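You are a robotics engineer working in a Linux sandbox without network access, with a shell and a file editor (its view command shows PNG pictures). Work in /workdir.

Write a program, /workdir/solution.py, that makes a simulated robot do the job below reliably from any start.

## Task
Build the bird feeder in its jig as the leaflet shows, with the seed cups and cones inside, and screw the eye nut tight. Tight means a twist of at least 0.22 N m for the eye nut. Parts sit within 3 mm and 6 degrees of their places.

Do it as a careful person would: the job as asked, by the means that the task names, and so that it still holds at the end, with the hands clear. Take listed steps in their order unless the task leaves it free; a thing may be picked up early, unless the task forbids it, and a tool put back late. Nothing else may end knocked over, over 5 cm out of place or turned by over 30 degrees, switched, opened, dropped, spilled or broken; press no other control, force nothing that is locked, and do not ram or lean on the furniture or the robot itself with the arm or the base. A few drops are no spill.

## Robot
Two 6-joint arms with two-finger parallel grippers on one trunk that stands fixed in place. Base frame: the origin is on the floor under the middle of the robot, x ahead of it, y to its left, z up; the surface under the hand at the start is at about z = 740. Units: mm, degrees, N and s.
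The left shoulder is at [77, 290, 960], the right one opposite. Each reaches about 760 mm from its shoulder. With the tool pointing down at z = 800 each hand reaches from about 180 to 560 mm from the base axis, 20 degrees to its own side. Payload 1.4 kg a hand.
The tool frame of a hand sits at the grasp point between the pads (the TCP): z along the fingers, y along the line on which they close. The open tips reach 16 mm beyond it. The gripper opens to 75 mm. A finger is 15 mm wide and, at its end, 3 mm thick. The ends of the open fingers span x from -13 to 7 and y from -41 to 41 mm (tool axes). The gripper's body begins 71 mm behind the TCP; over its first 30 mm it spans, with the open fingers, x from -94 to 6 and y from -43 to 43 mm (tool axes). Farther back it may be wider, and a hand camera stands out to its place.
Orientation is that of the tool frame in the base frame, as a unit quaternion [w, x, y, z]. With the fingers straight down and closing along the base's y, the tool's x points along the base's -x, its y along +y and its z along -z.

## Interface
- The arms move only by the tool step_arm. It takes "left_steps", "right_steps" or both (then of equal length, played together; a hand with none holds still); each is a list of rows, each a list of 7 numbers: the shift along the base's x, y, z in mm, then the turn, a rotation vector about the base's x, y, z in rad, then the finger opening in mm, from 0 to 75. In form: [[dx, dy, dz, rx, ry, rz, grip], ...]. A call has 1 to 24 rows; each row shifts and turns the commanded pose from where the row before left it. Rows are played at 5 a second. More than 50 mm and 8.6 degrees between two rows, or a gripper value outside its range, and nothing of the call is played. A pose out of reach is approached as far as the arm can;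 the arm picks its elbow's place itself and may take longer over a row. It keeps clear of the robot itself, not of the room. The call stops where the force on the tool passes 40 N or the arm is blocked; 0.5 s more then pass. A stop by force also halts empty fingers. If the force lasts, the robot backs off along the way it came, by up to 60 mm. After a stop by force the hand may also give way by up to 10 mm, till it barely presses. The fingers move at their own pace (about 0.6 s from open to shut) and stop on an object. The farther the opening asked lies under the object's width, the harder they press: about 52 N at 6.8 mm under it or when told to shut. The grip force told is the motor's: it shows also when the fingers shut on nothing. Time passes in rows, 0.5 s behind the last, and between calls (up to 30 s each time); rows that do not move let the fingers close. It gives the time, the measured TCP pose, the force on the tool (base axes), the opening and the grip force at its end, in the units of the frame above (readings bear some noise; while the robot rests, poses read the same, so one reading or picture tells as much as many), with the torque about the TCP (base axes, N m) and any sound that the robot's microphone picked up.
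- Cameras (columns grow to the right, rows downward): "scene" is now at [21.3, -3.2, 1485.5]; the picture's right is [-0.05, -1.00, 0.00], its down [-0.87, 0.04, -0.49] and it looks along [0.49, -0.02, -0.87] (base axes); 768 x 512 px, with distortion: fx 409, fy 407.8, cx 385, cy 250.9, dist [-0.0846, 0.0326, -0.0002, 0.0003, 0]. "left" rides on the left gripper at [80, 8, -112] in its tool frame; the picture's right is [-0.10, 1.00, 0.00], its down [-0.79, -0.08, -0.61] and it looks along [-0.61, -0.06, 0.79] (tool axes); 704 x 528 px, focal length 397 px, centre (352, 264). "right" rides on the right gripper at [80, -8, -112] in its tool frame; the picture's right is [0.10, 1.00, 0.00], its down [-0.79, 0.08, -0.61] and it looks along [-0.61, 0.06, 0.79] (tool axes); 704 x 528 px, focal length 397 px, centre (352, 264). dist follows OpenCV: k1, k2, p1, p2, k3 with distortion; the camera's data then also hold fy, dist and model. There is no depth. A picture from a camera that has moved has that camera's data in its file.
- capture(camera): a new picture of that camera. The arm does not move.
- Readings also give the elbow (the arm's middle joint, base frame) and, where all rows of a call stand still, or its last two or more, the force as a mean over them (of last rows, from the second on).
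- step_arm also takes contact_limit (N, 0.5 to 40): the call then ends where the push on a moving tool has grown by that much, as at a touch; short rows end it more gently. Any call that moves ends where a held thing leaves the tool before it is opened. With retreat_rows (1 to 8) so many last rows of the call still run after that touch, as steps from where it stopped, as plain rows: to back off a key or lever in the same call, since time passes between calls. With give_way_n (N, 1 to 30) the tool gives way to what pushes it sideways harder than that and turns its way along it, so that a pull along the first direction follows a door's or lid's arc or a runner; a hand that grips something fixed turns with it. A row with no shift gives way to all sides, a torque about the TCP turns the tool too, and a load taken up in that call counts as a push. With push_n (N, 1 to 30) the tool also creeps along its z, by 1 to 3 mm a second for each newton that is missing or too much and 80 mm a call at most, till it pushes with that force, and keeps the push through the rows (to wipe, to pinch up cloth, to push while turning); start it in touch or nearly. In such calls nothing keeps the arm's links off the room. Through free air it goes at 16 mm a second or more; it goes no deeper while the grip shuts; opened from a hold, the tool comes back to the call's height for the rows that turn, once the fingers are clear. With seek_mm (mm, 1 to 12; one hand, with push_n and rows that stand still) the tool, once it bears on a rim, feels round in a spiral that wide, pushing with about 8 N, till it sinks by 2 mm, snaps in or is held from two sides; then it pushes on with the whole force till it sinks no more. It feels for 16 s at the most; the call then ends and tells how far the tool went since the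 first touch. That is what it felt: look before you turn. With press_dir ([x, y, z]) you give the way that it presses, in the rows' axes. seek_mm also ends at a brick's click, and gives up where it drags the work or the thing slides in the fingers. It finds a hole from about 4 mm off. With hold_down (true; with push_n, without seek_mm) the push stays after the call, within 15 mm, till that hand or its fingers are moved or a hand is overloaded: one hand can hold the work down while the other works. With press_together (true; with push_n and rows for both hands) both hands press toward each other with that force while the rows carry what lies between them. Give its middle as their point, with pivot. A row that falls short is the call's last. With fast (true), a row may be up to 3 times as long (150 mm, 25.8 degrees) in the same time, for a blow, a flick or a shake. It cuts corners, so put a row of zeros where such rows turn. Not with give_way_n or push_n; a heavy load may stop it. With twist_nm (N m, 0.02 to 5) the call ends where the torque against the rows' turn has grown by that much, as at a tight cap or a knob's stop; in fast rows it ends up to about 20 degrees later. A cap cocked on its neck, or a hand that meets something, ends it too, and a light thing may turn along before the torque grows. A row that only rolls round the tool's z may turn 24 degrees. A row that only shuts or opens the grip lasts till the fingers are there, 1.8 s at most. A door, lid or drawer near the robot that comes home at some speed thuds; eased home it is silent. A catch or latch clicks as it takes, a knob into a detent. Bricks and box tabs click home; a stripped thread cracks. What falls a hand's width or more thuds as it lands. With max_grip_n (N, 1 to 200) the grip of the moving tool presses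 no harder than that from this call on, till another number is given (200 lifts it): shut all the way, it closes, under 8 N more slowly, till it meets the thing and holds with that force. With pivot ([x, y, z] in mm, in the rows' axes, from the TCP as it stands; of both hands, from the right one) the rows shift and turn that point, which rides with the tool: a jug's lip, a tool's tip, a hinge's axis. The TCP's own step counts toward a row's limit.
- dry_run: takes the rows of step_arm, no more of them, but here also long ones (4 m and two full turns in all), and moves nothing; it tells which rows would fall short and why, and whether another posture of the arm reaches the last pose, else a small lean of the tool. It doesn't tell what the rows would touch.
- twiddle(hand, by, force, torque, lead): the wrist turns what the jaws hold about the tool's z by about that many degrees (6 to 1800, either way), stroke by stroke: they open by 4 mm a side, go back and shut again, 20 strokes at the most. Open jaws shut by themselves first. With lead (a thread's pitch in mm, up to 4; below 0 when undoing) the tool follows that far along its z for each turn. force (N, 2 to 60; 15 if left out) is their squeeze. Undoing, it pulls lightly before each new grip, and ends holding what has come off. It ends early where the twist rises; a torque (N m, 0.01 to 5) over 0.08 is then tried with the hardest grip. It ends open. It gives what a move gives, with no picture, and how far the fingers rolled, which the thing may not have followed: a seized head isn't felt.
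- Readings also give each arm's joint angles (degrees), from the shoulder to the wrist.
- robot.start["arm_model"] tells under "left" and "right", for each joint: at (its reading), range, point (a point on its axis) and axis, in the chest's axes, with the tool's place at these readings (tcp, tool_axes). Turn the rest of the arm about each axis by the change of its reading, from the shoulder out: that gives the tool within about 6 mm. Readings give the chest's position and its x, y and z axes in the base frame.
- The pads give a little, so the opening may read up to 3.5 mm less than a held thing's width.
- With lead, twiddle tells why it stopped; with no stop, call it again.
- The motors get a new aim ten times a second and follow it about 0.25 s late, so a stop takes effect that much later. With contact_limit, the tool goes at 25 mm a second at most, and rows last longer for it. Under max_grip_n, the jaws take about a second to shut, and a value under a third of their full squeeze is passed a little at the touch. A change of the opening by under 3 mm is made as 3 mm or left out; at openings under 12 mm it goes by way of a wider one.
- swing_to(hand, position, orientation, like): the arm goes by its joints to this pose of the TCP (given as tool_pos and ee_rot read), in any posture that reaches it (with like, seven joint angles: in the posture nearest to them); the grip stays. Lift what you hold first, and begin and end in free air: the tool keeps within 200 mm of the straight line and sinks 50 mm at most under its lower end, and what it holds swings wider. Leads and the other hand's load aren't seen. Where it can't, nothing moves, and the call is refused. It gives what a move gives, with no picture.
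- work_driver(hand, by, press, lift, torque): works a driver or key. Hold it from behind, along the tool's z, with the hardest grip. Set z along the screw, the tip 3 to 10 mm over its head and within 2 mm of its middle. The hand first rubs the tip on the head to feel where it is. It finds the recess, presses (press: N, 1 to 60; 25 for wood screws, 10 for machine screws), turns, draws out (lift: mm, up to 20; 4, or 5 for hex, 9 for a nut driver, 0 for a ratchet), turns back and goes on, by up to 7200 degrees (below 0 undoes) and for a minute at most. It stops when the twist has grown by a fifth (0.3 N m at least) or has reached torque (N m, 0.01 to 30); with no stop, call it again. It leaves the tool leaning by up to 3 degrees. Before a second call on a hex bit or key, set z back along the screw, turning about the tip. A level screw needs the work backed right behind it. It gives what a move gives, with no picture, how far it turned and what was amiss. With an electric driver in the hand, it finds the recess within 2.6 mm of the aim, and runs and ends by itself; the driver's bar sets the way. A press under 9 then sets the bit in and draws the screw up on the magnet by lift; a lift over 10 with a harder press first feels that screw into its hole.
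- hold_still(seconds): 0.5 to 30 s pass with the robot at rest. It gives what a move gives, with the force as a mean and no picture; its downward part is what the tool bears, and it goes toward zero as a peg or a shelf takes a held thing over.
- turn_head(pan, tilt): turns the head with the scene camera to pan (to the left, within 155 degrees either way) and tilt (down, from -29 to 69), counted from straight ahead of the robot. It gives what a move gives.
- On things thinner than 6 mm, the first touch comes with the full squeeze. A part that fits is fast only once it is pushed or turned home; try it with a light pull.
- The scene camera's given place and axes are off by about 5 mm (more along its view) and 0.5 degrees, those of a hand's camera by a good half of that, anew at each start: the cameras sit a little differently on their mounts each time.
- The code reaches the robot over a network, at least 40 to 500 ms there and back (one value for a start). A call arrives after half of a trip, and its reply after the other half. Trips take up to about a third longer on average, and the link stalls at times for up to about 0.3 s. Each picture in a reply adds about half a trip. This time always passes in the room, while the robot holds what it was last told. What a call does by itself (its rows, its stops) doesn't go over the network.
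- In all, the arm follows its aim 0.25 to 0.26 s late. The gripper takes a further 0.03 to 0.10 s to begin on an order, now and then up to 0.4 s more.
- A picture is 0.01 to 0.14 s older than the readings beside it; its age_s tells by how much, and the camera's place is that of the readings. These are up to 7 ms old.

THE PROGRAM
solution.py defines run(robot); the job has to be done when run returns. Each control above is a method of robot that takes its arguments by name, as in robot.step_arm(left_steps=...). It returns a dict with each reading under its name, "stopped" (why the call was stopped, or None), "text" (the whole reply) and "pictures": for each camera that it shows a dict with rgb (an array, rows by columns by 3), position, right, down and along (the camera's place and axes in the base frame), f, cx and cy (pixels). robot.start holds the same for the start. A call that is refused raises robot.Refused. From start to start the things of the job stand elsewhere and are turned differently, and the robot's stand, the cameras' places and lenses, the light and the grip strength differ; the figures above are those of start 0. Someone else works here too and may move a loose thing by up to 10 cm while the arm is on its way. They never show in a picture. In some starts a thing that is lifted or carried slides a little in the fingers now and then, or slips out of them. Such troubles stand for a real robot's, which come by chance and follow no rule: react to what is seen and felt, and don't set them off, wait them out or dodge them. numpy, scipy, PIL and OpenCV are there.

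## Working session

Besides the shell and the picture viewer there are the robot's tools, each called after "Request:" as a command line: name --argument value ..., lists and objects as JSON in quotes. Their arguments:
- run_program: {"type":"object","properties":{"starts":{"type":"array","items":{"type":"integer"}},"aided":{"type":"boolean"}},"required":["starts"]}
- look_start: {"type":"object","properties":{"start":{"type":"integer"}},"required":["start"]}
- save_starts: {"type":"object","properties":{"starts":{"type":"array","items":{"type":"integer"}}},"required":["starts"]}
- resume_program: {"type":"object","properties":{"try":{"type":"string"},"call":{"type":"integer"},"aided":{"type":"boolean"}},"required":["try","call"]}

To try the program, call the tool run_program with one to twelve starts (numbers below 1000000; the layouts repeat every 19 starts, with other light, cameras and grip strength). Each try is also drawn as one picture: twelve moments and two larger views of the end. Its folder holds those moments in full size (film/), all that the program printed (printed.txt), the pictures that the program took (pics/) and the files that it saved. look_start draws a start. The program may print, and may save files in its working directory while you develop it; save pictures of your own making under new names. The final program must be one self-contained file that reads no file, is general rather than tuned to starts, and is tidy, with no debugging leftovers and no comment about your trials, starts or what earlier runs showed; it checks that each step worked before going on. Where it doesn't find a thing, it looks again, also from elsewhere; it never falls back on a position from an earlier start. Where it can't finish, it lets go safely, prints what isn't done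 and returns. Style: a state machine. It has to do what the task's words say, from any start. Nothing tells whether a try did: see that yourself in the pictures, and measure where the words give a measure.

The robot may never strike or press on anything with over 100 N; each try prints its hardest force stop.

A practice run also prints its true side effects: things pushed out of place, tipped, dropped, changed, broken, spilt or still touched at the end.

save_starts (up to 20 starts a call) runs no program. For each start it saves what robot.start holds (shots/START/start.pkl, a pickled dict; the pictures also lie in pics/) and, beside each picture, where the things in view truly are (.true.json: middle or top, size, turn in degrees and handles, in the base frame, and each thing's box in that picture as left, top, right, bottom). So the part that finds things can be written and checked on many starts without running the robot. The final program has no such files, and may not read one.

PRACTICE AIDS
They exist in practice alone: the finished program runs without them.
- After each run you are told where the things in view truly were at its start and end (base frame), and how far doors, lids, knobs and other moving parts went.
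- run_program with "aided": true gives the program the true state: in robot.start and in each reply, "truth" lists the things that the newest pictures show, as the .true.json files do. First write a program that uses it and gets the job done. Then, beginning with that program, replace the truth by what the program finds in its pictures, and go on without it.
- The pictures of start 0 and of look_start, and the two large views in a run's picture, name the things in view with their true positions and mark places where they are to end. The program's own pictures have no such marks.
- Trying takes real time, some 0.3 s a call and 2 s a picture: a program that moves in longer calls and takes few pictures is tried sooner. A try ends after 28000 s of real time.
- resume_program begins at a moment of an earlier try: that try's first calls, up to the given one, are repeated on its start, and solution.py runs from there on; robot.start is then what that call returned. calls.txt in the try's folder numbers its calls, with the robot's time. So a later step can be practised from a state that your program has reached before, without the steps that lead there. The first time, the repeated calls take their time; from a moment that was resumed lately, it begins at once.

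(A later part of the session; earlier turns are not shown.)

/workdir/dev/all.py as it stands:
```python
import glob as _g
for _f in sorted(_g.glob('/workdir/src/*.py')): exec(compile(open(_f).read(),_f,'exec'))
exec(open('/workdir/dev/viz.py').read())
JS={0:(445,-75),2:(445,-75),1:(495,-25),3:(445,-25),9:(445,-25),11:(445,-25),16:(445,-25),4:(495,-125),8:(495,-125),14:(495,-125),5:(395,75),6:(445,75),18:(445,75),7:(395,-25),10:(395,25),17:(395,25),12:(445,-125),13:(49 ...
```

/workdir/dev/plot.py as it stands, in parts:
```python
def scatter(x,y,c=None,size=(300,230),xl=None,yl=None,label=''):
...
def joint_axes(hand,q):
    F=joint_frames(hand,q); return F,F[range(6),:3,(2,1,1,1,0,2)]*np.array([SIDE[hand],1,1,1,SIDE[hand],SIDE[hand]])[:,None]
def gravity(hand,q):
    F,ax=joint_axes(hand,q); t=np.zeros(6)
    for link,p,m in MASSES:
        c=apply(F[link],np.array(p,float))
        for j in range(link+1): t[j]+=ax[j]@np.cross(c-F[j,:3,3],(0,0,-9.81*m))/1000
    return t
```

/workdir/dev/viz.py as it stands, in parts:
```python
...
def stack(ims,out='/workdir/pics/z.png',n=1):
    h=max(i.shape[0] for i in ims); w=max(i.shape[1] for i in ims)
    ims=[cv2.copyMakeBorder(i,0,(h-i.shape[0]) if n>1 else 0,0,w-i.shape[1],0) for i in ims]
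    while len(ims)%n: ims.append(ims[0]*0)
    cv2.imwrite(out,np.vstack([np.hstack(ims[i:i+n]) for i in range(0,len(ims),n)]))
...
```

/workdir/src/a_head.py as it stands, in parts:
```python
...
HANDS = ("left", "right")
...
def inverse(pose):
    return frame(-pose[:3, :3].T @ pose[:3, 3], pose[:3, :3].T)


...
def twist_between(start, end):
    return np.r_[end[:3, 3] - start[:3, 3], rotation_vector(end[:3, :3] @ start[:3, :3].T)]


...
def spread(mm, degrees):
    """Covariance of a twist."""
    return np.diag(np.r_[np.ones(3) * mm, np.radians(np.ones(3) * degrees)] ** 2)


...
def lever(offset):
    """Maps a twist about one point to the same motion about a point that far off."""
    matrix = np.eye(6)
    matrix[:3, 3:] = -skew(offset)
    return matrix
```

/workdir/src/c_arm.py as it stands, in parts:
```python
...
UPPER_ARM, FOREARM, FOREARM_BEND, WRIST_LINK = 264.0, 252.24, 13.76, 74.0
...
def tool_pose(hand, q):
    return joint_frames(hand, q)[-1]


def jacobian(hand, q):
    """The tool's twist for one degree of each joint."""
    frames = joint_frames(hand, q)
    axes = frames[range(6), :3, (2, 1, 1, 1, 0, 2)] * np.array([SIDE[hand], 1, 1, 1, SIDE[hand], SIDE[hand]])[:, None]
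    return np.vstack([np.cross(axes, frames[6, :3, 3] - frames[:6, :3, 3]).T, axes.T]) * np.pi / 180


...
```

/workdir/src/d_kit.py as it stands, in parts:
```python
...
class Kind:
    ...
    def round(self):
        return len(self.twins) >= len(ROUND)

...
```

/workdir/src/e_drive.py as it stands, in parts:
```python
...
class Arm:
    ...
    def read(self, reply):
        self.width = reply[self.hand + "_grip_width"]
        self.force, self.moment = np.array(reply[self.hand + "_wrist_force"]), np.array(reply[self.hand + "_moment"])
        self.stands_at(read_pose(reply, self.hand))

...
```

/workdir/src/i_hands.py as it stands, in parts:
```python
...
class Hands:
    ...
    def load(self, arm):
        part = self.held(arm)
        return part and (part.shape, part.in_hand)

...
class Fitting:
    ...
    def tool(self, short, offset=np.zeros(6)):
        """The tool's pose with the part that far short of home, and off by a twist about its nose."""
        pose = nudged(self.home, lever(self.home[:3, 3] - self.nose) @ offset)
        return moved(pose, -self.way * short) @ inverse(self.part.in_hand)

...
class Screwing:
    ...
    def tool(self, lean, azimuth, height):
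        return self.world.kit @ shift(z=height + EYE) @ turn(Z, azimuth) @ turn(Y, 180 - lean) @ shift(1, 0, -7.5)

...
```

View /workdir/pics/z.png

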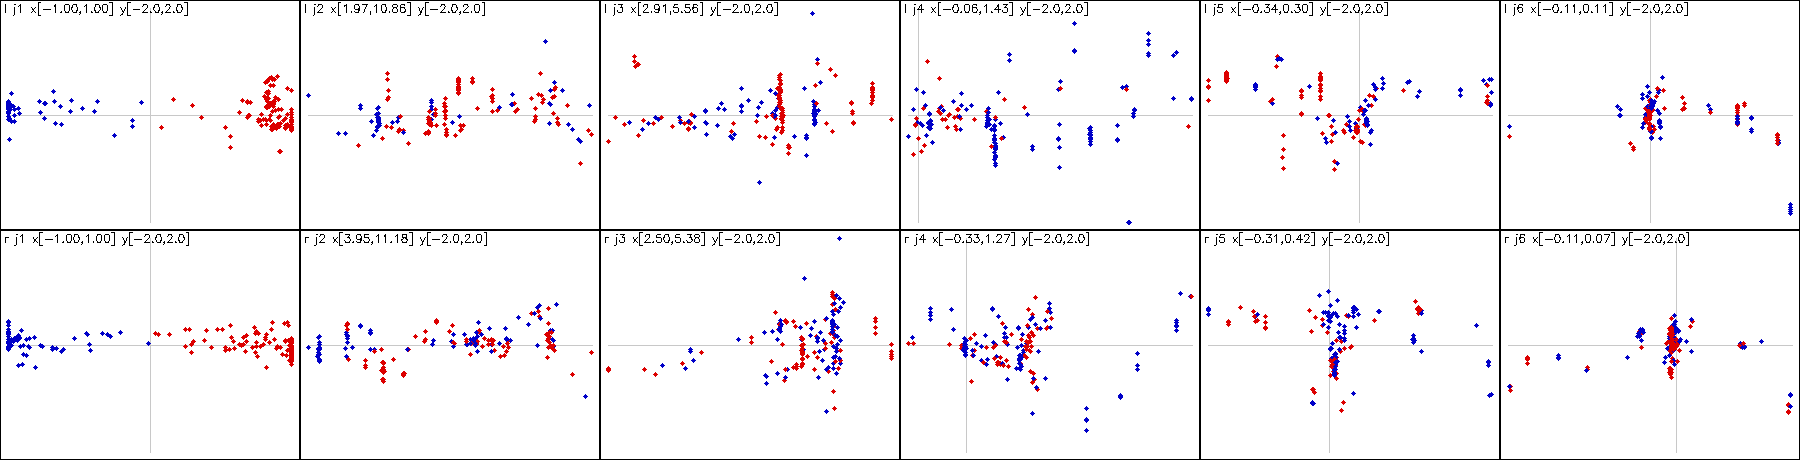

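```bash
cd /workdir; export OMP_NUM_THREADS=1; cat > dev/t32.py <<'EOF'
exec(open('/workdir/dev/all.py').read()); exec(open('/workdir/dev/plot.py').read())
ims=[]
def design(hand,f,calls,terms):
    q=f['q']+f['st'][:6]; tool=tool_pose(hand,q); cam=tool@f['mount']; L=lever(cam[:3,3]-tool[:3,3]); J=L@jacobian(hand,q)
    F,ax=joint_axes(hand,q); T=gravity(hand,q)
    cols=[J, lever(cam[:3,3]-f['kit'][:3,3])*[1,1,1,.01745,.01745,.01745], L@np.kron(np.eye(2),tool[:3,:3])*[1,1,1,.01745,.01745,.01745]]; sd=[3]*6+[15,15,5,1,1,1]+[2]*3+[1]*3
    if 'g' in terms: cols.append((J*T)[:,1:]); sd+=[.3,.3,2,3,3]
    if 's' in terms: cols.append((J*np.tanh(T/TAU))[:,3:]); sd+=[1]*3
    if 'd' in terms: cols.append(J*f['S']); sd+=[1]*6
    if 'q' in terms: cols.append(J*(q-[20,35,80,45,90,0])/57); sd+=[1]*6
    if 'h' in terms: cols+= [J*np.sin(np.radians(q)),J*np.cos(np.radians(q))]; sd+=[1]*12
    if 'l' in terms:
        cols.append(np.vstack([np.hstack([F[k,:3,:3] for k in range(5)]),np.zeros((3,15))])); sd+=[3]*15
    if 'a' in terms:
        cols.append(np.hstack([lever(cam[:3,3]-F[k,:3,3])[:,3:]@F[k,:3,:3]*.01745 for k in range(5)])); sd+=[.7]*15
    return np.hstack(cols),twist_between(cam,f['cam']),np.array(sd),J,T
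TAU=.03
for d in sys.argv[2:]:
  fixes,calls=pickle.load(open(d+'/fixes.pkl','rb'))
  for hand in HANDS:
    fs=[f for f in fixes if f['hand']==hand and np.sqrt(np.linalg.eigvalsh(f['cov'][:3,:3])[-1])<.7 and f['sup'][0]>.4]
    if len(fs)<30: continue
    for f in fs:
        f['st']=fs[-1]['state']
        qs=np.array([c[1][hand] for c in calls if c[0]<f['n']]+[f['q']]); s=np.zeros(6)
        for dq in np.diff(qs,axis=0): s=(s+dq/.5).clip(-1,1)
        f['S']=s
    for terms in sys.argv[1].split(','):
        rows=[design(hand,f,calls,terms) for f in fs]; sd=rows[0][2]; w=np.ones(len(fs))
        for it in range(6):
            H=np.diag(1/sd**2); b=0
            Ws=[np.linalg.inv(2*f['cov']+spread(.3,.05)+.01*r[3]@r[3].T) for f,r in zip(fs,rows)]
            for (A,y,*_),W,k in zip(rows,Ws,w): H=H+k*A.T@W@A; b=b+k*A.T@W@y
            x=np.linalg.solve(H,b); R=np.array([y-A@x for A,y,*_ in rows]); chi=np.array([r@W@r for r,W in zip(R,Ws)]); w=1/(1+chi/20)
        tip=np.array([lever((f['cam']@inverse(f['mount']))[:3,3]-f['cam'][:3,3])@r for f,r in zip(fs,R)])
        print(d[-7:],hand,len(fs),'%-6s'%terms,'chi %.1f'%np.median(chi),'tip',1.48*np.median(abs(tip),0)*[1,1,1,57,57,57],'base',x[6:12].round(1),x[18:].round(2) if len(x)<40 else '')
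    D=np.array([np.linalg.solve(r[3],e) for r,e in zip(rows,R)]); T=np.array([r[4] for r in rows]); S=np.array([f['S'] for f in fs])
    ims+=[scatter(T[:,j] if j else S[:,0],D[:,j],S[:,j]>0,yl=(-1.5,1.5),label='%s j%d'%(hand[0],j+1)) for j in range(6)]
stack(ims,n=6)
EOF
python3 dev/t32.py -,g,gs,gd,gq,gl,ga,gh,gsla runs/022_start79 runs/022_start86
```

```text
start79 left 187 -      chi 7.1 tip [0.71 1.   0.8  0.16 0.15 0.15] base [ 1.1 11.1  3.1  0.1 -1.1 -0.3] []
start79 left 187 g      chi 7.1 tip [0.66 1.01 0.53 0.11 0.17 0.15] base [ 1.6 10.5  5.  -0.  -1.2 -0.3] [0.04 0.09 0.25 0.61 1.68]
start79 left 187 gs     chi 7.4 tip [0.72 1.   0.53 0.11 0.18 0.15] base [ 1.6 10.5  4.9 -0.  -1.2 -0.3] [ 0.04  0.09  0.25  0.4   2.26 -0.    0.05 -0.05]
start79 left 187 gd     chi 6.3 tip [0.74 0.73 0.5  0.09 0.16 0.13] base [ 1.4 10.6  4.8 -0.  -1.2 -0.3] [ 0.04  0.08  0.26  0.45  1.29 -0.09 -0.04  0.01  0.03 -0.09 -0.05]
start79 left 187 gq     chi 5.2 tip [0.76 0.97 0.48 0.11 0.15 0.15] base [ 1.9 10.3  4.1 -0.1 -1.2 -0.3] [ 0.18  0.03 -0.15 -0.34  1.92  0.09 -0.76 -0.14 -0.46 -0.39 -0.08]
start79 left 187 gl     chi 5.7 tip [0.6  0.88 0.6  0.12 0.11 0.16] base [ 2.  10.   3.  -0.1 -1.2 -0.3] [ 0.05 -0.07  0.35  0.6   1.94  2.05  0.23  1.07  0.04  0.23 -0.18  0.15  0.23 -2.32  0.21  0.23  0.45  0.21 -0.3  -0.88]
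start79 left 187 ga     chi 6.6 tip [0.65 0.98 0.46 0.13 0.16 0.13] base [ 1.8 10.4  5.  -0.  -1.3 -0.3] [ 0.04  0.09  0.28  0.62  2.23 -0.01  0.    0.01  0.    0.04 -0.06  0.04 -0.01 -0.08 -0.67 -0.01 -0.01  0.03 -0.13 -0.02]
start79 left 187 gh     chi 5.2 tip [0.81 0.99 0.54 0.1  0.12 0.14] base [ 1.9 10.3  3.8 -0.  -1.2 -0.3] [ 0.17  0.03 -0.18 -0.01  1.67  0.01 -0.8   0.09 -0.73 -0.2  -0.15 -0.18  0.04  0.17 -0.15  0.31 -0.05]
start79 left 187 gsla   chi 4.5 tip [0.56 0.87 0.49 0.11 0.11 0.14] base [ 2.2 10.2  2.7  0.  -1.2 -0.3] 
start79 right 182 -      chi 6.8 tip [0.78 0.74 0.74 0.2  0.15 0.14] base [-2.3 10.   6.5 -0.3 -1.4 -0.3] []
start79 right 182 g      chi 5.6 tip [0.72 0.71 0.56 0.13 0.13 0.13] base [-1.8 10.6  7.5 -0.1 -1.5 -0.3] [ 0.05  0.1   0.14  0.7  -0.63]
start79 right 182 gs     chi 5.4 tip [0.72 0.78 0.55 0.12 0.12 0.13] base [-1.8 10.6  7.4 -0.1 -1.5 -0.3] [ 0.05  0.1   0.19  0.47  0.64 -0.03  0.05 -0.09]
start79 right 182 gd     chi 5.0 tip [0.55 0.65 0.47 0.13 0.1  0.11] base [-1.7 10.5  7.4 -0.1 -1.5 -0.3] [ 0.05  0.09  0.15  0.65 -0.54 -0.07 -0.08 -0.06 -0.04 -0.03 -0.04]
start79 right 182 gq     chi 5.0 tip [0.68 0.72 0.52 0.12 0.12 0.13] base [-1.7 10.8  7.  -0.1 -1.5 -0.3] [ 0.14  0.04  0.03  1.39 -1.28  0.01 -0.52 -0.12 -0.17  0.26 -0.07]
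start79 right 182 gl     chi 5.2 tip [0.67 0.72 0.52 0.12 0.14 0.13] base [-1.4 10.8  5.6 -0.1 -1.5 -0.3] [ 0.06  0.05  0.27  0.72 -0.67  1.47  0.06  2.01  0.09  0.06  0.02  0.09  0.06 -0.89  0.6   0.06  0.25  0.6  -0.13 -1.01]
start79 right 182 ga     chi 5.0 tip [0.68 0.68 0.56 0.11 0.11 0.12] base [-1.3 10.4  7.8 -0.1 -1.5 -0.3] [ 0.05  0.08  0.18  0.85  0.95  0.14 -0.02  0.01 -0.07  0.04  0.13 -0.04 -0.   -0.06 -0.29 -0.01  0.01 -0.01 -0.13  0.01]
start79 right 182 gh     chi 5.0 tip [0.73 0.77 0.52 0.12 0.11 0.12] base [-1.8 10.9  6.8 -0.1 -1.5 -0.3] [ 0.14  0.03 -0.    1.26 -1.06 -0.11 -0.67  0.2  -0.33 -0.09 -0.09 -0.29 -0.14  0.13 -0.05 -0.27  0.02]
start79 right 182 gsla   chi 4.8 tip [0.64 0.75 0.54 0.09 0.12 0.12] base [-0.8 10.7  5.8 -0.1 -1.6 -0.3] 
start86 left 63 -      chi 3.7 tip [0.77 0.78 0.82 0.07 0.23 0.13] base [ 2.4 -1.7 10.1  0.2 -1.5 -0. ] []
start86 left 63 g      chi 2.0 tip [0.55 0.68 0.5  0.1  0.1  0.11] base [ 2.3 -1.6  8.2  0.1 -1.4 -0. ] [ 0.08 -0.08  0.74  1.1   0.2 ]
start86 left 63 gs     chi 2.2 tip [0.57 0.69 0.49 0.08 0.11 0.11] base [ 2.1 -1.7  8.   0.1 -1.4 -0. ] [ 0.08 -0.08  0.84  0.48  0.04 -0.03  0.13  0.07]
start86 left 63 gd     chi 1.9 tip [0.53 0.49 0.48 0.08 0.1  0.09] base [ 2.3 -1.7  8.1  0.2 -1.4 -0. ] [ 0.08 -0.08  0.73  1.01  0.33 -0.07 -0.04 -0.03 -0.02 -0.03 -0.01]
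start86 left 63 gq     chi 1.9 tip [0.49 0.67 0.47 0.1  0.1  0.09] base [ 2.9 -2.1  8.9  0.1 -1.6 -0. ] [ 0.09 -0.01  0.64 -2.55  0.29  0.2  -0.04  0.07 -0.02 -1.24  0.07]
start86 left 63 gl     chi 2.0 tip [0.47 0.65 0.47 0.08 0.09 0.11] base [ 2.2 -1.5  5.5  0.1 -1.5 -0. ] [ 0.05 -0.05  0.83  1.33  0.21  0.29  0.12  1.98  0.11  0.12  0.77  0.07  0.12 -0.38  0.07  0.12 -0.03  0.07 -0.67  0.05]
start86 left 63 ga     chi 1.7 tip [0.58 0.55 0.47 0.06 0.09 0.1 ] base [ 3.  -2.   9.8  0.1 -1.7 -0. ] [ 0.07 -0.05  0.61  0.81  0.23 -0.16 -0.03 -0.    0.16  0.04 -0.08  0.02  0.01 -0.03  0.27 -0.01  0.38  0.03  0.   -0.02]
start86 left 63 gh     chi 1.6 tip [0.45 0.56 0.45 0.06 0.08 0.09] base [ 2.7 -2.3  8.7  0.1 -1.6 -0. ] [ 0.11 -0.1   0.7  -2.92 -0.17  0.19 -0.39  0.24 -0.4   1.37  0.12 -0.08 -0.2  -0.02 -0.3   2.09  0.1 ]
start86 left 63 gsla   chi 1.6 tip [0.46 0.51 0.44 0.05 0.1  0.09] base [ 2.6 -1.2  6.1  0.1 -1.6 -0. ] 
start86 right 36 -      chi 4.3 tip [0.91 0.65 0.69 0.22 0.18 0.14] base [ 9.4 -2.5 -4.  -0.5 -0.4  0.3] []
start86 right 36 g      chi 2.9 tip [0.49 0.46 0.56 0.11 0.1  0.12] base [ 9.5 -1.9 -2.8 -0.3 -0.4  0.3] [ 0.04  0.1   0.54  0.83 -1.17]
start86 right 36 gs     chi 3.6 tip [0.54 0.47 0.55 0.11 0.1  0.13] base [ 9.4 -1.9 -3.  -0.3 -0.4  0.3] [ 0.04  0.11  0.68  0.58 -1.06 -0.04  0.1  -0.02]
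start86 right 36 gd     chi 2.2 tip [0.43 0.34 0.37 0.09 0.11 0.11] base [ 9.2 -1.9 -2.9 -0.3 -0.4  0.3] [ 0.03  0.06  0.47  0.53  0.44 -0.1  -0.09 -0.03 -0.06 -0.12 -0.05]
start86 right 36 gq     chi 3.1 tip [0.53 0.44 0.56 0.13 0.1  0.13] base [ 9.3 -1.8 -3.  -0.3 -0.4  0.3] [ 0.04  0.1   0.46  0.05 -0.23 -0.03 -0.05 -0.05 -0.24 -0.32  0.04]
start86 right 36 gl     chi 3.1 tip [0.41 0.4  0.36 0.13 0.12 0.13] base [ 9.8 -0.9 -3.3 -0.3 -0.4  0.3] [ 0.05  0.    0.51  0.88  0.55 -0.74 -0.34 -1.2  -0.1  -0.34 -0.64  0.02 -0.34 -0.73 -0.35 -0.34 -2.16 -0.35  0.85 -1.1 ]
start86 right 36 ga     chi 3.2 tip [0.57 0.53 0.5  0.1  0.12 0.13] base [ 9.6 -1.5 -2.3 -0.3 -0.4  0.3] [ 0.04  0.12  0.63  0.62  2.36 -0.01  0.   -0.01 -0.06 -0.02 -0.02  0.04 -0.01  0.23  0.17  0.   -0.41 -0.03 -0.18  0.02]
start86 right 36 gh     chi 2.9 tip [0.5  0.44 0.59 0.09 0.08 0.1 ] base [ 9.2 -2.  -3.6 -0.3 -0.5  0.3] [ 0.1   0.06  0.48 -0.18  0.89 -0.08 -0.67 -0.05 -0.78  0.28 -0.04  0.08 -0.3   0.01 -0.24  0.69  0.23]
start86 right 36 gsla   chi 2.4 tip [0.43 0.46 0.36 0.12 0.1  0.14] base [ 9.5 -0.9 -3.9 -0.3 -0.3  0.3] 
```

```bash
cd /workdir; export OMP_NUM_THREADS=1; cat > dev/t33.py <<'EOF'
exec(open('/workdir/dev/all.py').read()); exec(open('/workdir/dev/plot.py').read())
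def torques(q):
    p2,p3,p4=np.radians([q[1],q[1]+q[2]-FOREARM_BEND,q[1]+q[2]+q[3]]); y=np.radians(q[4]-90)
    t4=(.95+.5*np.cos(y))*np.sin(p4); t3=t4+4.3*np.sin(p3)
    return np.array([0,t3+6.5*np.sin(p2),t3,t4,-.5*np.cos(p4)*np.sin(y)*-1,0])
DATA=[]
for d in sys.argv[2:]:
  fixes,calls=pickle.load(open(d+'/fixes.pkl','rb'))
  for hand in HANDS:
    fs=[f for f in fixes if f['hand']==hand and np.sqrt(np.linalg.eigvalsh(f['cov'][:3,:3])[-1])<.7 and f['sup'][0]>.4]
    if len(fs)<25: continue
    for f in fs:
        f['st']=fs[-1]['state']; hist=[c for c in calls if c[0]<f['n']]
        f['qs']=np.array([c[1][hand] for c in hist]+[f['q']]); f['W']=hist[-1][2][hand]
        last=[c for c in hist if hand+'_steps' in c[3] and abs(np.array(c[3][hand+'_steps'])[:,:6]).max()>0][-1]; rows=np.array(last[3][hand+'_steps'])[:,:6]
        f['glide']=len(rows)>=12 and np.linalg.norm(rows[-4,3:])>0.005 and abs(rows[-1]).max()<1e-9; f['age']=f['n']-last[0]
    DATA.append((d,hand,fs))
def design(hand,f,terms,sat):
    q=f['q']+f['st'][:6]; tool=tool_pose(hand,q); cam=tool@f['mount']; L=lever(cam[:3,3]-tool[:3,3]); J0=jacobian(hand,q); J=L@J0
    T=gravity(hand,q); s=np.zeros(6)
    for dq in np.diff(f['qs'][-30:],axis=0): s=(s+dq/sat).clip(-1,1)
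    cols=[J, lever(cam[:3,3]-f['kit'][:3,3])*[1,1,1,.01745,.01745,.01745], L@np.kron(np.eye(2),tool[:3,:3])*[1,1,1,.01745,.01745,.01745]]; sd=[3]*6+[15,15,5,1,1,1]+[2]*3+[1]*3
    sh=[(J*T)[:,1:]]
    if 'd' in terms: sh.append(J*s*(not f['glide'] or 'e' not in terms))
    if 'e' in terms: sh.append(J*s*f['glide'])
    if 'k' in terms: sh.append(J*f['glide'])
    F=f['W'][:3]; tau=np.r_[F/1000,f['W'][3:]]@J0*57.3
    if 'f' in terms: sh.append(J*tau)
    if 'F' in terms: sh.append(J*(np.r_[F/1000,f['W'][3:]]@J0*57.3)*max(0,1-3/np.linalg.norm(F)))
    return np.hstack(cols),np.hstack(sh),twist_between(cam,f['cam']),np.array(sd),J
for spec in sys.argv[1].split(','):
    terms,sat=spec.split(':'); rows=[[design(hand,f,terms,float(sat)) for f in fs] for d,hand,fs in DATA]; ns=rows[0][0][1].shape[1]; N=18*len(DATA)+ns
    A=[];Y=[];W=[];TIP=[]
    for k,(rs,(d,hand,fs)) in enumerate(zip(rows,DATA)):
        for (a,s,y,sd,J),f in zip(rs,fs):
            M=np.zeros((6,N)); M[:,18*k:18*k+18]=a; M[:,-ns:]=s; A.append(M); Y.append(y); W.append(np.linalg.inv(2*f['cov']+spread(.2,.04)+.005*J@J.T)); TIP.append(lever((f['cam']@inverse(f['mount']))[:3,3]-f['cam'][:3,3]))
    A,Y,W,TIP=map(np.array,(A,Y,W,TIP)); w=np.ones(len(A)); P=np.diag(1/np.r_[np.tile(sd,len(DATA)),np.ones(ns)*2]**2)
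    for it in range(6):
        WA=(W*w[:,None,None])@A; H=P+np.einsum('nij,nik->jk',A,WA); x=np.linalg.solve(H,np.einsum('nij,ni->j',WA,Y)); R=Y-A@x; chi=np.einsum('ni,nij,nj->n',R,W,R); w=1/(1+chi/20)
    tip=np.einsum('nij,nj->ni',TIP,R)
    print('%-8s'%spec,len(A),'chi %.2f'%np.median(chi),'tip',1.48*np.median(abs(tip),0)*[1,1,1,57,57,57],'sag',x[-ns:][:5].round(2),x[-ns:][5:].reshape(-1,6).round(2).tolist())
for k,(d,hand,fs) in enumerate(DATA): print(d,hand,len(fs),(x[18*k:18*k+18]+np.r_[fs[-1]['state'][:6],np.zeros(12)]).round(1))
for f in DATA[0][2][::25]: print(gravity(DATA[0][1],f['q']),torques(f['q']))
EOF
python3 dev/t33.py :1,d:.1,d:.2,d:.5,d:1,d:2,de:.3,dk:.3,f:1,F:1,df:.3,dF:.3 runs/022_start{79,86,77,88}
```

```text
:1       625 chi 7.14 tip [0.55 0.77 0.47 0.09 0.12 0.14] sag [0.05 0.08 0.23 0.77 0.72] []Traceback (most recent call last):
  File "/workdir/dev/t33.py", line 32, in <module>
    terms,sat=spec.split(':'); rows=[[design(hand,f,terms,float(sat)) for f in fs] for d,hand,fs in DATA]; ns=rows[0][0][1].shape[1]; N=18*len(DATA)+ns
                                      ~~~~~~^^^^^^^^^^^^^^^^^^^^^^^^^
  File "/workdir/dev/t33.py", line 19, in design
    q=f['q']+f['st'][:6]; tool=tool_pose(hand,q); cam=tool@f['mount']; L=lever(cam[:3,3]-tool[:3,3]); J0=jacobian(hand,q); J=L@J0
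                               ~~~~~~~~~^^^^^^^^
  File "/workdir/src/c_arm.py", line 31, in tool_pose
    return joint_frames(hand, q)[-1]
           ~~~~~~~~~~~~^^^^^^^^^
  File "/workdir/src/c_arm.py", line 21, in joint_frames
    shift(20) @ turn(Y, q[1]),
                ~~~~^^^^^^^^^
  File "/workdir/src/a_head.py", line 47, in turn
    return frame(axes=rotation(axis * np.radians(degrees)))
                      ~~~~~~~~^^^^^^^^^^^^^^^^^^^^^^^^^^^^
  File "/workdir/src/a_head.py", line 27, in rotation
    return cv2.Rodrigues(np.asarray(vector, float))[0]
           ~~~~~~~~~~~~~^^^^^^^^^^^^^^^^^^^^^^^^^^^
cv2.error: OpenCV(4.12.0) /io/opencv/modules/calib3d/src/calibration_base.cpp:131: error: (-2:Unspecified error) in function 'void cv::Rodrigues(cv::InputArray, cv::OutputArray, cv::OutputArray)'
> Input matrix must be 1x3 or 3x1 for a rotation vector, or 3x3 for a rotation matrix:
>     '((srcSz == Size(3, 1) || srcSz == Size(1, 3)) && srccn == 1) || (srcSz == Size(1, 1) && srccn == 3) || (srcSz == Size(3, 3) && srccn == 1)'
> where
>     'srcSz' is [6 x 625]
```

```bash
cd /workdir; export OMP_NUM_THREADS=1; sed -i 's/A=\[\];Y=\[\]/A=[];YY=[]/; s/Y\.append/YY.append/; s/A,Y,W,TIP=map(np.array,(A,Y,W,TIP))/A,YY,W,TIP=map(np.array,(A,YY,W,TIP))/; s/WA,Y)); R=Y-A/WA,YY)); R=YY-A/' dev/t33.py; python3 dev/t33.py :1,d:.1,d:.2,d:.5,d:1,d:2,de:.3,dk:.3,f:1,F:1,df:.3,dF:.3 runs/022_start{79,86,77,88}
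```

```text
:1       625 chi 7.14 tip [0.55 0.77 0.47 0.09 0.12 0.14] sag [0.05 0.08 0.23 0.77 0.72] []
d:.1     625 chi 5.53 tip [0.49 0.55 0.45 0.09 0.11 0.1 ] sag [0.05 0.07 0.26 0.68 0.76] [[-0.11, -0.06, -0.04, -0.04, -0.06, -0.04]]
d:.2     625 chi 5.42 tip [0.47 0.54 0.45 0.08 0.12 0.09] sag [0.05 0.07 0.25 0.66 0.68] [[-0.11, -0.06, -0.03, -0.03, -0.06, -0.04]]
d:.5     625 chi 5.51 tip [0.49 0.55 0.44 0.08 0.11 0.09] sag [0.05 0.07 0.24 0.64 0.75] [[-0.1, -0.05, -0.03, -0.03, -0.07, -0.04]]
d:1      625 chi 5.68 tip [0.48 0.61 0.45 0.09 0.11 0.1 ] sag [0.05 0.07 0.24 0.63 0.77] [[-0.09, -0.05, -0.03, -0.03, -0.06, -0.03]]
d:2      625 chi 5.99 tip [0.49 0.66 0.46 0.09 0.1  0.12] sag [0.05 0.07 0.23 0.65 0.76] [[-0.08, -0.05, -0.02, -0.02, -0.05, -0.03]]
de:.3    625 chi 5.52 tip [0.49 0.51 0.45 0.08 0.11 0.09] sag [0.05 0.07 0.24 0.66 0.6 ] [[-0.12, -0.06, -0.03, -0.03, -0.08, -0.04], [-0.07, -0.04, -0.04, -0.03, -0.03, -0.05]]
dk:.3    625 chi 5.39 tip [0.47 0.54 0.44 0.08 0.12 0.1 ] sag [0.05 0.07 0.25 0.66 0.82] [[-0.11, -0.06, -0.03, -0.03, -0.07, -0.04], [0.0, 0.01, -0.02, 0.0, -0.0, 0.04]]
f:1      625 chi 7.06 tip [0.54 0.75 0.46 0.09 0.13 0.13] sag [0.05 0.08 0.23 0.78 0.73] [[0.04, -0.01, 0.0, 0.0, 0.17, 0.11]]
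F:1      625 chi 7.10 tip [0.55 0.78 0.46 0.09 0.12 0.14] sag [0.05 0.08 0.23 0.77 0.72] [[0.13, -0.08, -0.04, 0.04, -0.24, 0.1]]
df:.3    625 chi 5.56 tip [0.49 0.54 0.46 0.08 0.11 0.1 ] sag [0.05 0.07 0.24 0.66 0.72] [[-0.11, -0.06, -0.03, -0.03, -0.06, -0.04], [0.02, -0.03, 0.02, -0.02, 0.08, 0.09]]
dF:.3    625 chi 5.48 tip [0.47 0.54 0.44 0.08 0.11 0.09] sag [0.05 0.07 0.24 0.64 0.71] [[-0.11, -0.06, -0.03, -0.03, -0.07, -0.04], [0.14, -0.08, -0.02, 0.03, -0.47, 0.08]]
runs/022_start79 left 187 [-0.7  0.5 -0.   2.6 -0.5  1.4  1.6 10.6  4.7 -0.  -1.2 -0.3  0.  -0.5 -0.4  0.1 -0.1  0.1]
runs/022_start79 right 182 [ 0.8  0.5  0.6 -0.1  1.  -1.  -1.6 10.5  7.8 -0.1 -1.5 -0.3 -0.5 -0.2 -0.7  0.2 -0.3  0.1]
runs/022_start86 left 63 [-1.1  0.3  0.7 -1.4 -2.2 -2.9  2.5 -1.5  8.7  0.2 -1.5 -0.   0.5 -0.4  0.5  0.1  0.1  0.1]
runs/022_start86 right 36 [-0.6 -0.2 -0.4  2.1 -1.9 -1.3  9.4 -1.9 -2.9 -0.3 -0.4  0.3  0.2  0.4 -1.5 -0.1  0.1 -0.1]
runs/022_start77 left 44 [-0.2  0.3 -0.1 -2.5 -1.1  1.7 -3.9  3.   7.3  0.3 -1.1  0.   0.6  0.7 -1.   0.   0.3 -0.1]
runs/022_start77 right 44 [ 0.   0.3 -0.7 -2.2  0.5  0.2 -7.9 -0.3  4.  -0.2 -0.5 -0.1 -0.3  1.3 -0.2 -0.1 -0.1 -0.2]
runs/022_start88 left 30 [ -0.5  -0.4  -0.5  -3.7  -0.9   3.  -21.    7.7   0.1   0.1  -0.2   0.4   0.3  -0.6  -1.5   0.2   0.1   0.1]
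runs/022_start88 right 39 [ 0.5 -0.  -0.4 -0.6 -0.6  0.7 -0.9 -0.1  2.  -0.1 -0.5  0.   0.4 -0.2 -0.9  0.1  0.1  0. ]
[ 0.    3.97  4.47 -0.01  0.02 -0.  ] [0.   3.83 4.33 0.03 0.   0.  ]
[0.   4.6  3.58 0.25 0.   0.  ] [ 0.    4.42  3.4   0.28 -0.04  0.  ]
[ 0.    7.11  3.82  1.04 -0.23  0.1 ] [ 0.    6.95  3.63  1.05 -0.2   0.  ]
[ 0.    7.74  4.15  0.74 -0.34  0.09] [ 0.    7.58  3.96  0.76 -0.32  0.  ]
[ 0.    6.69  4.52  0.4  -0.3   0.06] [ 0.    6.52  4.33  0.42 -0.34  0.  ]
[ 0.    6.83  3.82  0.74 -0.03  0.  ] [ 0.    6.66  3.64  0.77 -0.04  0.  ]
[0.   9.52 4.48 0.01 0.29 0.02] [ 0.    9.27  4.2  -0.1   0.21  0.  ]
[ 0.    4.13  4.54  0.06  0.02 -0.  ] [ 0.    3.99  4.4   0.1  -0.    0.  ]/workdir/dev/t33.py:29: RuntimeWarning: divide by zero encountered in scalar divide
  if 'F' in terms: sh.append(J*(np.r_[F/1000,f['W'][3:]]@J0*57.3)*max(0,1-3/np.linalg.norm(F)))
```

```bash
cd /workdir; head -42 runs/022_start94/printed.txt | cut -c1-200; echo ......; grep -n "" runs/022_start86/printed.txt | sed -n 5,125p | cut -c1-170
```

```text
      look l#18 d12.3/2.2
      look l#20 d1.5/0.2
      look r#22 d13.3/6.6
      look r#24 d3.6/0.4
   survey [('board', 6.6, 31, 451, -33, 15), ('pacer', 5.1, 1, -437, -31, 1), ('e nut', 3.8, -23, -392, -16, 105), ('cone', 3.5, -147, -65, -31, 1), (' beam', 3.5, 40, -358, -7, 0), ('d cup', 3.2, -14
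   == take perch [-128  142  -17] for 0 call 24 cost 13.9 left g [ 1.8 -0.  15. ] z [ 0.1  0.  -1. ] [-0.  -0.1 -1. ] stop 0 sl 28 RELAY 11s
      look l#27 d2.3/0.5 | [-1.  -0.   0.1 -0.1  0.7 -0.1] s0.80
      look l#29 d0.9/0.3 | [-0.3  0.   0.3 -0.1  0.3  0.1] s0.82
   shut [ 0.1 -1.1 -1.4  0.  -0.1 -0.2] 9.0 10 [ 0.2 -0.3 -0.8]
      look l#34 d0.8/0.2 | [ 1.4 -1.1 -0.6 -0.3  2.4 -0.9] s0.81
   -- set_down perch [-127  142   15] for 0 call 34 cost 13.3 left g [-4.2  0.1 13.8] z [ 0.1 -0.  -1. ] [ 0.  -0.1 -1. ] stop 0 sl 34 RELAY 5s
      look l#38 d3.3/1.2 | [-1.9  2.7 -5.4  0.8  0.4 -0.1] s0.76
      look l#40 d1.3/0.1 | [-1.2  0.  -0.6  0.1  0.  -0. ] s0.76
      look l#46 d2.1/0.5 | [-0.3  1.   0.1  3.3  0.5  0.8] s0.88
   == take perch [-174 -209  -24] for 0 call 47 cost 5.2 left g [  2.1  -0.  -13.8] z [-0.  -0.4 -0.9] [ 0.4  0.  -0.9] stop 0 sl 39  3s
      look l#50 d2.0/0.6 | [-0.2  0.2 -0.6 -0.8  0.7  0. ] s0.89
      look l#52 d1.5/0.3 | [-0.1 -0.3  0.  -0.1  0.5 -0.1] s0.85
   shut [-1.7 -0.7  0.2 -0.2 -0.2 -0.1] 8.6 10 [-0.1  0.8 -0.3]
      look l#57 d2.4/0.4 | [-3.1  1.2 -1.6 -0.1  0.2 -0.9] s0.76
   -- fit perch [-175 -208    6] for 0 call 57 cost 1.0 left g [ 0.6  0.4 13.6] z [-0.  -0.4 -0.9] [ 0.4  0.  -0.9] stop 0 sl 39  0s
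      look l#60 d3.8/0.4 | [ 0.6 -3.8  3.4 -0.5 -5.2  0.1] s0.61
   -- fit perch [111 -48  29] for 0 call 60 cost 3.7 left g [ 0.9  0.4 12.1] z [ 0.4 -0.  -0.9] [ 0.3  0.  -0.9] stop 0 sl 28  0s
      look l#62 d1.4/0.1 | [-2.1 -0.8  4.2 -0.3 -4.2  0.1] s0.62
Trouble: the perch can't be put anywhere as it is held.
Trouble: the perch can't be put anywhere as it is held.
Trouble: the perch can't be put anywhere as it is held.
Trouble: the perch can't be put anywhere as it is held.
Trouble: the perch can't be put anywhere as it is held.
Trouble: the perch can't be put anywhere as it is held.
Trouble: the perch can't be put anywhere as it is held.
Trouble: the perch can't be put anywhere as it is held.
Trouble: the perch can't be put anywhere as it is held.
Not done: put in a perch; put in a perch; put in a perch; put in a perch; put in a seed cup; put in a seed cup; put in a cone; put in a cone; put in a gable; put in a gable; put in a side rail; put in
wall 232 {'step_arm': 119, 'capture': 25} cpu 68 MB 497
......
5:   survey [('board', 4.8, 40, 382, -22, 1), ('cone', 4.5, -130, 14, -30, 0), ('d cup', 4.3, -28, 498, -38, 0), ('pacer', 4.1, -163, -317, -24, 4), (' beam', 4.0, 40, -3
6:   == take perch [-128  142  -17] for 0 call 24 cost 6.8 right g [ 4.6  0.  14.6] z [-0.3 -0.  -1. ] [ 0.3  0.  -1. ] stop 0 sl 39  7s
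7:      look r#28 d9.0/0.7 | [ 0.4  0.1  1.8  0.4 -1.3  0.1] s0.84
8:      look r#30 d3.8/0.3 | [ 0.2 -0.  -0.2 -0.6 -1.2  0.2] s0.88
9:   shut [ 0.6  0.3 -0.5 -0.   0.1  0. ] 8.7 10 [1.9 4.  3.1]
10:      look r#35 d1.8/0.1 | [-0.6 -0.2 -1.5 -1.4  0.   0.4] s0.81
11:   -- fit perch [-128  142   23] for 0 call 35 cost 0.6 right g [-4.  0. 14.] z [-0.2 -0.  -1. ] [ 0.3 -0.  -1. ] stop 0 sl 37  0s
12:      look r#39 d2.2/0.3 l#40 d3.5/0.7 | [-0.8 -0.1  0.7 -1.  -2.5 -0.2] s0.66
13:      look r#42 d2.0/0.2 l#43 d0.6/0.0 | [ 1.5 -0.8  1.2  0.4  0.3 -0.5] s0.72
14:   hover [ -3.3  -2.  -22.2] tilt [-0.   0.5  0.2] F [ 2.1  2.1 -1.7]
15:   hover [ -0.9  -0.5 -22.7] tilt [0.1 0.3 0.2] F [ 3.   2.4 -0.2]
16:   hover [  1.9   1.3 -25.7] tilt [ 0.  -0.3 -0.2] F [-1.2 -2.5  0.4]
17:   down  [ -0.3   1.2 -19.6] tilt [-0.1 -0.7 -0.2] F [-2.  -0.9 -1.3]
18:      look r#48 d2.7/0.3 l#49 d0.7/0.1 | [-0.  -1.8  0.1 -0.   0.  -0.4] s0.83
19:   seen  [ -0.2  -0.4 -19.4] tilt [-0.5 -0.8 -0.2] F [-2.  -0.9 -1.3]
20:   push 0 [ 0.9  1.2 -7.5] tilt [ 0.  -0.6 -0.1] F [ 1.4  1.4 -0.7]
21:   push 0 [-0.5  0.4  1.3] tilt [ 0.1 -0.3  0. ] F [-0.5 -0.9 -0.3]
22:      look r#55 d1.6/0.3 l#56 d0.3/0.1 | [ 0.8 -1.2 -0.5 -0.5  2.9  0.4] s0.89
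23:   END   [ 0.7 -0.5  0.7] tilt [0.5 2.5 0.4] F [-1.5 -0.8 -0.7]
24:A perch is in.
25:   == take perch [-128  184  -17] for 1 call 57 cost 5.5 left g [ 1.8 -0.  15. ] z [ 0.1  0.  -1. ] [ 0.1  0.  -1. ] stop 0 sl 26  3s
26:      look l#60 d0.9/0.5 | [-1.3  0.1  0.6  0.1  0.7 -0. ] s0.82
27:      look l#62 d0.6/0.3 | [-0.5  0.   0.4 -0.3  0.4 -0.1] s0.81
28:   shut [ 0.6  0.1 -0.1  0.1  0.2  0. ] 8.7 10 [-0.8  1.3  0.4]
29:      look l#67 d0.3/0.2 | [ 1.6 -0.1 -0.7 -0.4  1.8 -0.4] s0.84
30:   -- fit perch [-127  184   15] for 1 call 67 cost 3.1 left g [-3.6  0.  15.5] z [ 0.1 -0.  -1. ] [ 0.1  0.  -1. ] stop 0 sl 29  0s
31:      look l#70 d5.5/1.0 | [-1.6  2.7 -7.1  0.5  0.8  0.5] s0.78
32:      look l#72 d0.9/0.4 | [-1.1 -1.9  0.7 -0.2  0.6 -1.3] s0.79
33:   hover [  1.4  -0.3 -25.1] tilt [ 0.1 -0.   0.3] F [ 1.8 -0.8  0.1]
34:   hover [  1.1  -1.1 -26.3] tilt [-0.  -0.4  0.1] F [-3.8  1.2  0.9]
35:   hover [  0.2   0.8 -24.5] tilt [ 0.1 -0.2  0.2] F [-3.1  1.4  0.1]
36:   down  [  0.9   0.1 -20.3] tilt [-0.1 -0.9 -0.2] F [ 1.5 -1.4  1.7]
37:      look l#77 d2.8/0.4 | [ 1.4  3.  -1.3  0.4  0.8  1. ] s0.77
38:   seen  [  0.1   2.5 -21.6] tilt [ 0.9 -0.2 -0.6] F [ 1.5 -1.4  1.7]
39:      look l#79 d0.4/0.3 | [-1.3 -0.1 -0.3  0.2  0.4 -0.7] s0.89
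40:   hover [ -1.5   0.9 -21.8] tilt [-0.1  0.4 -0.3] F [ 3.8 -2.   1. ]
41:   hover [  1.8  -0.9 -27.2] tilt [ 0.1 -0.3 -0.1] F [-2.9  1.6  0. ]
42:   hover [ -0.8   1.3 -23. ] tilt [ 0.1  0.2 -0.5] F [ 0.2  0.6 -0.2]
43:   down  [ -0.6  -0.3 -20.4] tilt [ 0.  -1.1 -0.3] F [ 4.1 -2.3  2.6]
44:      look l#84 d1.2/0.2 | [-0.2  0.5 -0.9  0.4 -0.  -0.2] s0.90
45:   seen  [ -1.5   0.4 -20.1] tilt [-0.2 -1.1 -0.7] F [ 4.1 -2.3  2.6]
46:      look l#86 d0.6/0.2 | [ 1.2 -0.6 -1.  -0.6  0.1  0.1] s0.77
47:   hover [  0.3  -1.6 -25.1] tilt [-0.  -0.2  1.3] F [-3.4  1.9  0.5]
48:   hover [ -2.2   1.1 -21.9] tilt [0.1 0.4 1.1] F [ 3.  -2.2  2.9]
49:   hover [ -1.2   0.6 -24.9] tilt [ 0.2 -0.1  1.3] F [-2.4  1.9  0.5]
50:   down  [ -1.7  -0.5 -20.5] tilt [-0.1 -1.1  1.3] F [-1.5  1.8  0. ]
51:      look l#92 d2.0/0.3 | [-0.3  1.7 -2.   0.2  1.2  0.9] s0.78
52:   hover [  1.5  -0.9 -26. ] tilt [-0.1 -0.2 -1.3] F [-3.6  2.6  0. ]
53:   hover [ -0.5   0.5 -25.2] tilt [-0.1 -0.1 -1.5] F [-3.6  2.3 -0.3]
54:   down  [ -1.9   1.2 -21. ] tilt [ 0.  -1.2 -1.5] F [ 4.  -0.7  0.8]
55:      look l#97 d0.4/0.2 | [-0.8 -0.1 -0.2  0.4  0.6 -0.6] s0.88
56:   hover [ -1.    0.6 -22.5] tilt [ 0.2  0.3 -2.8] F [-1.4  0.3  0.7]
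57:   hover [  0.2   0.2 -26.9] tilt [ 0.  -0.2 -2.5] F [-3.6  1.5 -0.4]
58:   hover [  0.5  -0.4 -24.4] tilt [ 0.1 -0.1 -2.7] F [-3.6  2.1  0. ]
59:   down  [ -0.   -0.1 -20. ] tilt [-0.1 -0.7 -2.8] F [-3.4  1.7 -0.9]
60:      look l#102 d1.7/0.2 | [ 0.8  1.6 -0.9 -0.3  0.6  0.9] s0.76
61:   seen  [ -0.6   1.  -20.8] tilt [ 0.7 -0.1 -2.5] F [-3.4  1.7 -0.9]
62:      look l#104 d0.7/0.2 | [-0.7 -0.7  0.4 -0.1  0.8 -1. ] s0.78
63:   hover [ -0.4   0.2 -21.7] tilt [0.  0.5 0.3] F [ 3.5 -1.1 -0.8]
64:   hover [  2.2  -0.3 -23.4] tilt [-0.   0.2  0.7] F [ 2.2 -2.2 -0.3]
65:   hover [  1.7  -0.7 -24.4] tilt [-0.  -0.   0.8] F [ 2.8 -1.1 -0.4]
66:   down  [  1.7  -1.6 -20.4] tilt [-0.  -0.7  0.8] F [ 4.4 -1.8  0.1]
67:      look l#109 d1.8/0.2 | [ 0.7  2.  -1.6  0.2  0.1  1. ] s0.79
68:   seen  [  0.2  -0.2 -21.1] tilt [ 0.9 -0.6  0.5] F [ 4.4 -1.8  0.1]
69:      look l#111 d0.8/0.2 | [-0.9 -1.1  0.2 -0.3  0.5 -0.9] s0.77
70:   hover [  1.7   1.  -24.6] tilt [-0.   0.3 -3.9] F [ 1.8 -1.8 -0.4]
71:   down  [ -0.2   0.6 -20.7] tilt [ 0.1 -1.1 -3.8] F [ 3.6 -3.6  0.5]
72:      look l#115 d0.9/0.2 | [-1.5 -0.1 -0.7  0.7 -0.4 -0.1] s0.88
73:   hover [  0.8  -0.7 -25.5] tilt [-0.  -0.2 -0.2] F [ 1.8 -0.9 -0.2]
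74:   down  [ -0.1  -0.4 -19.7] tilt [-0.  -0.5 -0.4] F [-2.3  1.1  0.1]
75:      look l#118 d0.6/0.2 | [ 0.9  1.3 -0.5 -0.2 -0.1  1.2] s0.77
76:   seen  [ -0.7   0.2 -20.7] tilt [ 1.2 -0.6 -0.2] F [-2.3  1.1  0.1]
77:      look l#120 d0.8/0.1 | [-0.7 -1.  -0.4 -0.2  0.4 -1.1] s0.77
78:   hover [  1.6  -0.8 -24.3] tilt [-0.1  0.1 -1.7] F [-2.3  0.9 -1.2]
79:   down  [  0.5  -1.1 -20.8] tilt [ 0.2 -0.7 -1.9] F [-1.3  0.5 -0.4]
80:      look l#124 d0.9/0.1 | [-0.1 -0.7 -0.6  0.  -0.1 -0. ] s0.78
81:   hover [ -2.3  -0.7 -24.3] tilt [ 0.1 -0.1  1.3] F [ 0.  -1.   1.4]
82:   down  [ -1.3  -1.6 -20.3] tilt [ 0.  -0.7  1.2] F [-2.7  2.5  1.1]
83:      look l#127 d2.1/0.2 | [0.9 2.5 0.  0.1 0.8 0.9] s0.78
84:   seen  [ -0.8   0.3 -21.2] tilt [1.  0.1 1.1] F [-2.7  2.5  1.1]
85:      look l#129 d0.9/0.2 | [-0.8 -1.4 -0.2 -0.1  0.  -0.9] s0.79
86:   hover [  1.4  -0.3 -23. ] tilt [-0.   0.3  1.2] F [ 1.3 -0.6  0.3]
87:   hover [  1.7  -1.  -24.1] tilt [-0.1  0.   1.5] F [ 0.  -0.5  0.4]
88:   down  [  2.   -1.2 -20.2] tilt [-0.1 -0.8  1.4] F [ 0.8 -0.5  0.1]
89:      look l#133 d1.3/0.3 | [ 0.6  1.8 -1.   0.2  0.4  1. ] s0.78
90:   seen  [  1.2  -0.  -20.8] tilt [ 0.9 -0.5  1.3] F [ 0.8 -0.5  0.1]
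91:      look l#135 d1.1/0.1 | [-0.6 -1.3 -0.4 -0.1  0.4 -1. ] s0.78
92:   hover [ -1.6   1.1 -24.2] tilt [-0.1  0.1 -1.9] F [ 3.1 -1.6  0.9]
93:   hover [ -0.    0.7 -26.2] tilt [ 0.  -0.2 -1.8] F [-2.5  1.3  0. ]
94:   hover [ -0.4   1.1 -24.5] tilt [-0.  0. -2.] F [-1.6  1.1 -0.6]
95:   down  [  1.6   0.5 -20.7] tilt [ 0.1 -0.8 -1.9] F [ 3.5 -0.8  4. ]
96:      look l#141 d0.5/0.1 | [-0.3  0.4 -0.4  0.   0.3  0.8] s0.90
97:   hover [  0.   -0.8 -25.3] tilt [ 0.1 -0.2  1.1] F [ 0.6 -1.4  0.5]
98:   down  [ -1.3  -0.9 -21.2] tilt [ 0.1 -0.9  1.2] F [ 0.1  0.2 -1.1]
99:      look l#145 d0.5/0.1 | [-1.4  0.1  0.2  0.4 -0.5 -1. ] s0.89
100:   hover [  2.2  -0.2 -26.3] tilt [ 0.2 -0.2  0.2] F [-1.   0.6  0. ]
101:   hover [ -0.3   0.9 -22. ] tilt [-0.   0.5  0. ] F [ 1.7 -1.4 -0.2]
102:   hover [  1.8  -1.  -25.9] tilt [-0.1 -0.3  0.2] F [ 0.5 -0.4  0.1]
103:   down  [  1.6  -0.4 -19.6] tilt [-0.1 -0.8  0.2] F [1.1 0.5 2. ]
104:      look l#150 d1.2/0.2 | [ 1.   1.7 -0.7 -0.2 -0.1  1.1] s0.77
105:   seen  [  0.9   0.6 -20.5] tilt [ 1.  -0.9  0.4] F [1.1 0.5 2. ]
106:Trouble: the perch did not go in.
107:   -- fit perch [95 45 68] for 1 call 152 cost 2.7 left g [-3.4 -0.1 14. ] z [ 0.1  0.  -1. ] [ 0.2  0.  -1. ] stop 0 sl 37  0s
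108:      look l#154 d0.6/0.3 | [ 1.1 -0.  -1.3 -0.2  0.2 -0.3] s0.84
109:      look l#156 d0.9/0.2 | [-0.2 -0.4 -0.5  0.1  0.7 -0.7] s0.77
110:   hover [  1.   -0.8 -25.9] tilt [-0.1  0.   0.3] F [-2.6  1.5  0.4]
111:   hover [ -1.2   1.1 -23. ] tilt [ 0.1  0.4 -0.1] F [-1.7  1.4  0.4]
112:   hover [  0.2  -0.1 -25.7] tilt [-0.1 -0.1 -0.1] F [-0.3  0.4  0. ]
113:   down  [  0.4  -0.7 -21.6] tilt [ 0.2 -1.   0. ] F [-2.6  1.4  0.6]
114:      look l#162 d0.9/0.2 | [-0.5  0.3 -0.6  0.1  1.   0.8] s0.89
115:   hover [  0.    0.3 -24.2] tilt [ 0.2 -0.   0.2] F [ 1.6 -1.5  0.4]
116:   down  [ -0.7  -0.4 -21.1] tilt [ 0.2 -1.1  0.2] F [ 0.4 -0.3 -0.3]
117:      look l#166 d0.8/0.2 | [-0.8 -0.8 -0.2  0.1  0.4 -1. ] s0.76
118:   hover [  1.6  -2.9 -26.9] tilt [-0.2 -0.4  0.2] F [-2.   0.3  0. ]
119:   hover [ -0.3  -0.8 -24.9] tilt [-0. -0. -0.] F [-3.4  0.1  0.1]
120:   down  [ -2.1  -1.1 -20.9] tilt [ 0.2 -1.   0.1] F [-1.5  0.4 -0.4]
121:      look l#171 d0.2/0.1 | [-0.4  0.2  0.2 -0.2 -0.7  0.9] s0.89
122:   hover [  0.2  -0.5 -24.9] tilt [ 0.3 -0.1 -0. ] F [-3.2  1.3  0.6]
123:   down  [ -1.5  -1.1 -20.7] tilt [ 0.2 -0.9  0.1] F [ 4.8 -2.   2.1]
124:      look l#175 d0.7/0.1 | [-1.3  0.2  0.1  0.3 -0.2 -0.9] s0.88
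125:   hover [ -2.2   0.9 -24.2] tilt [0.  0.1 0.5] F [-2.1  1.   0.7]
```

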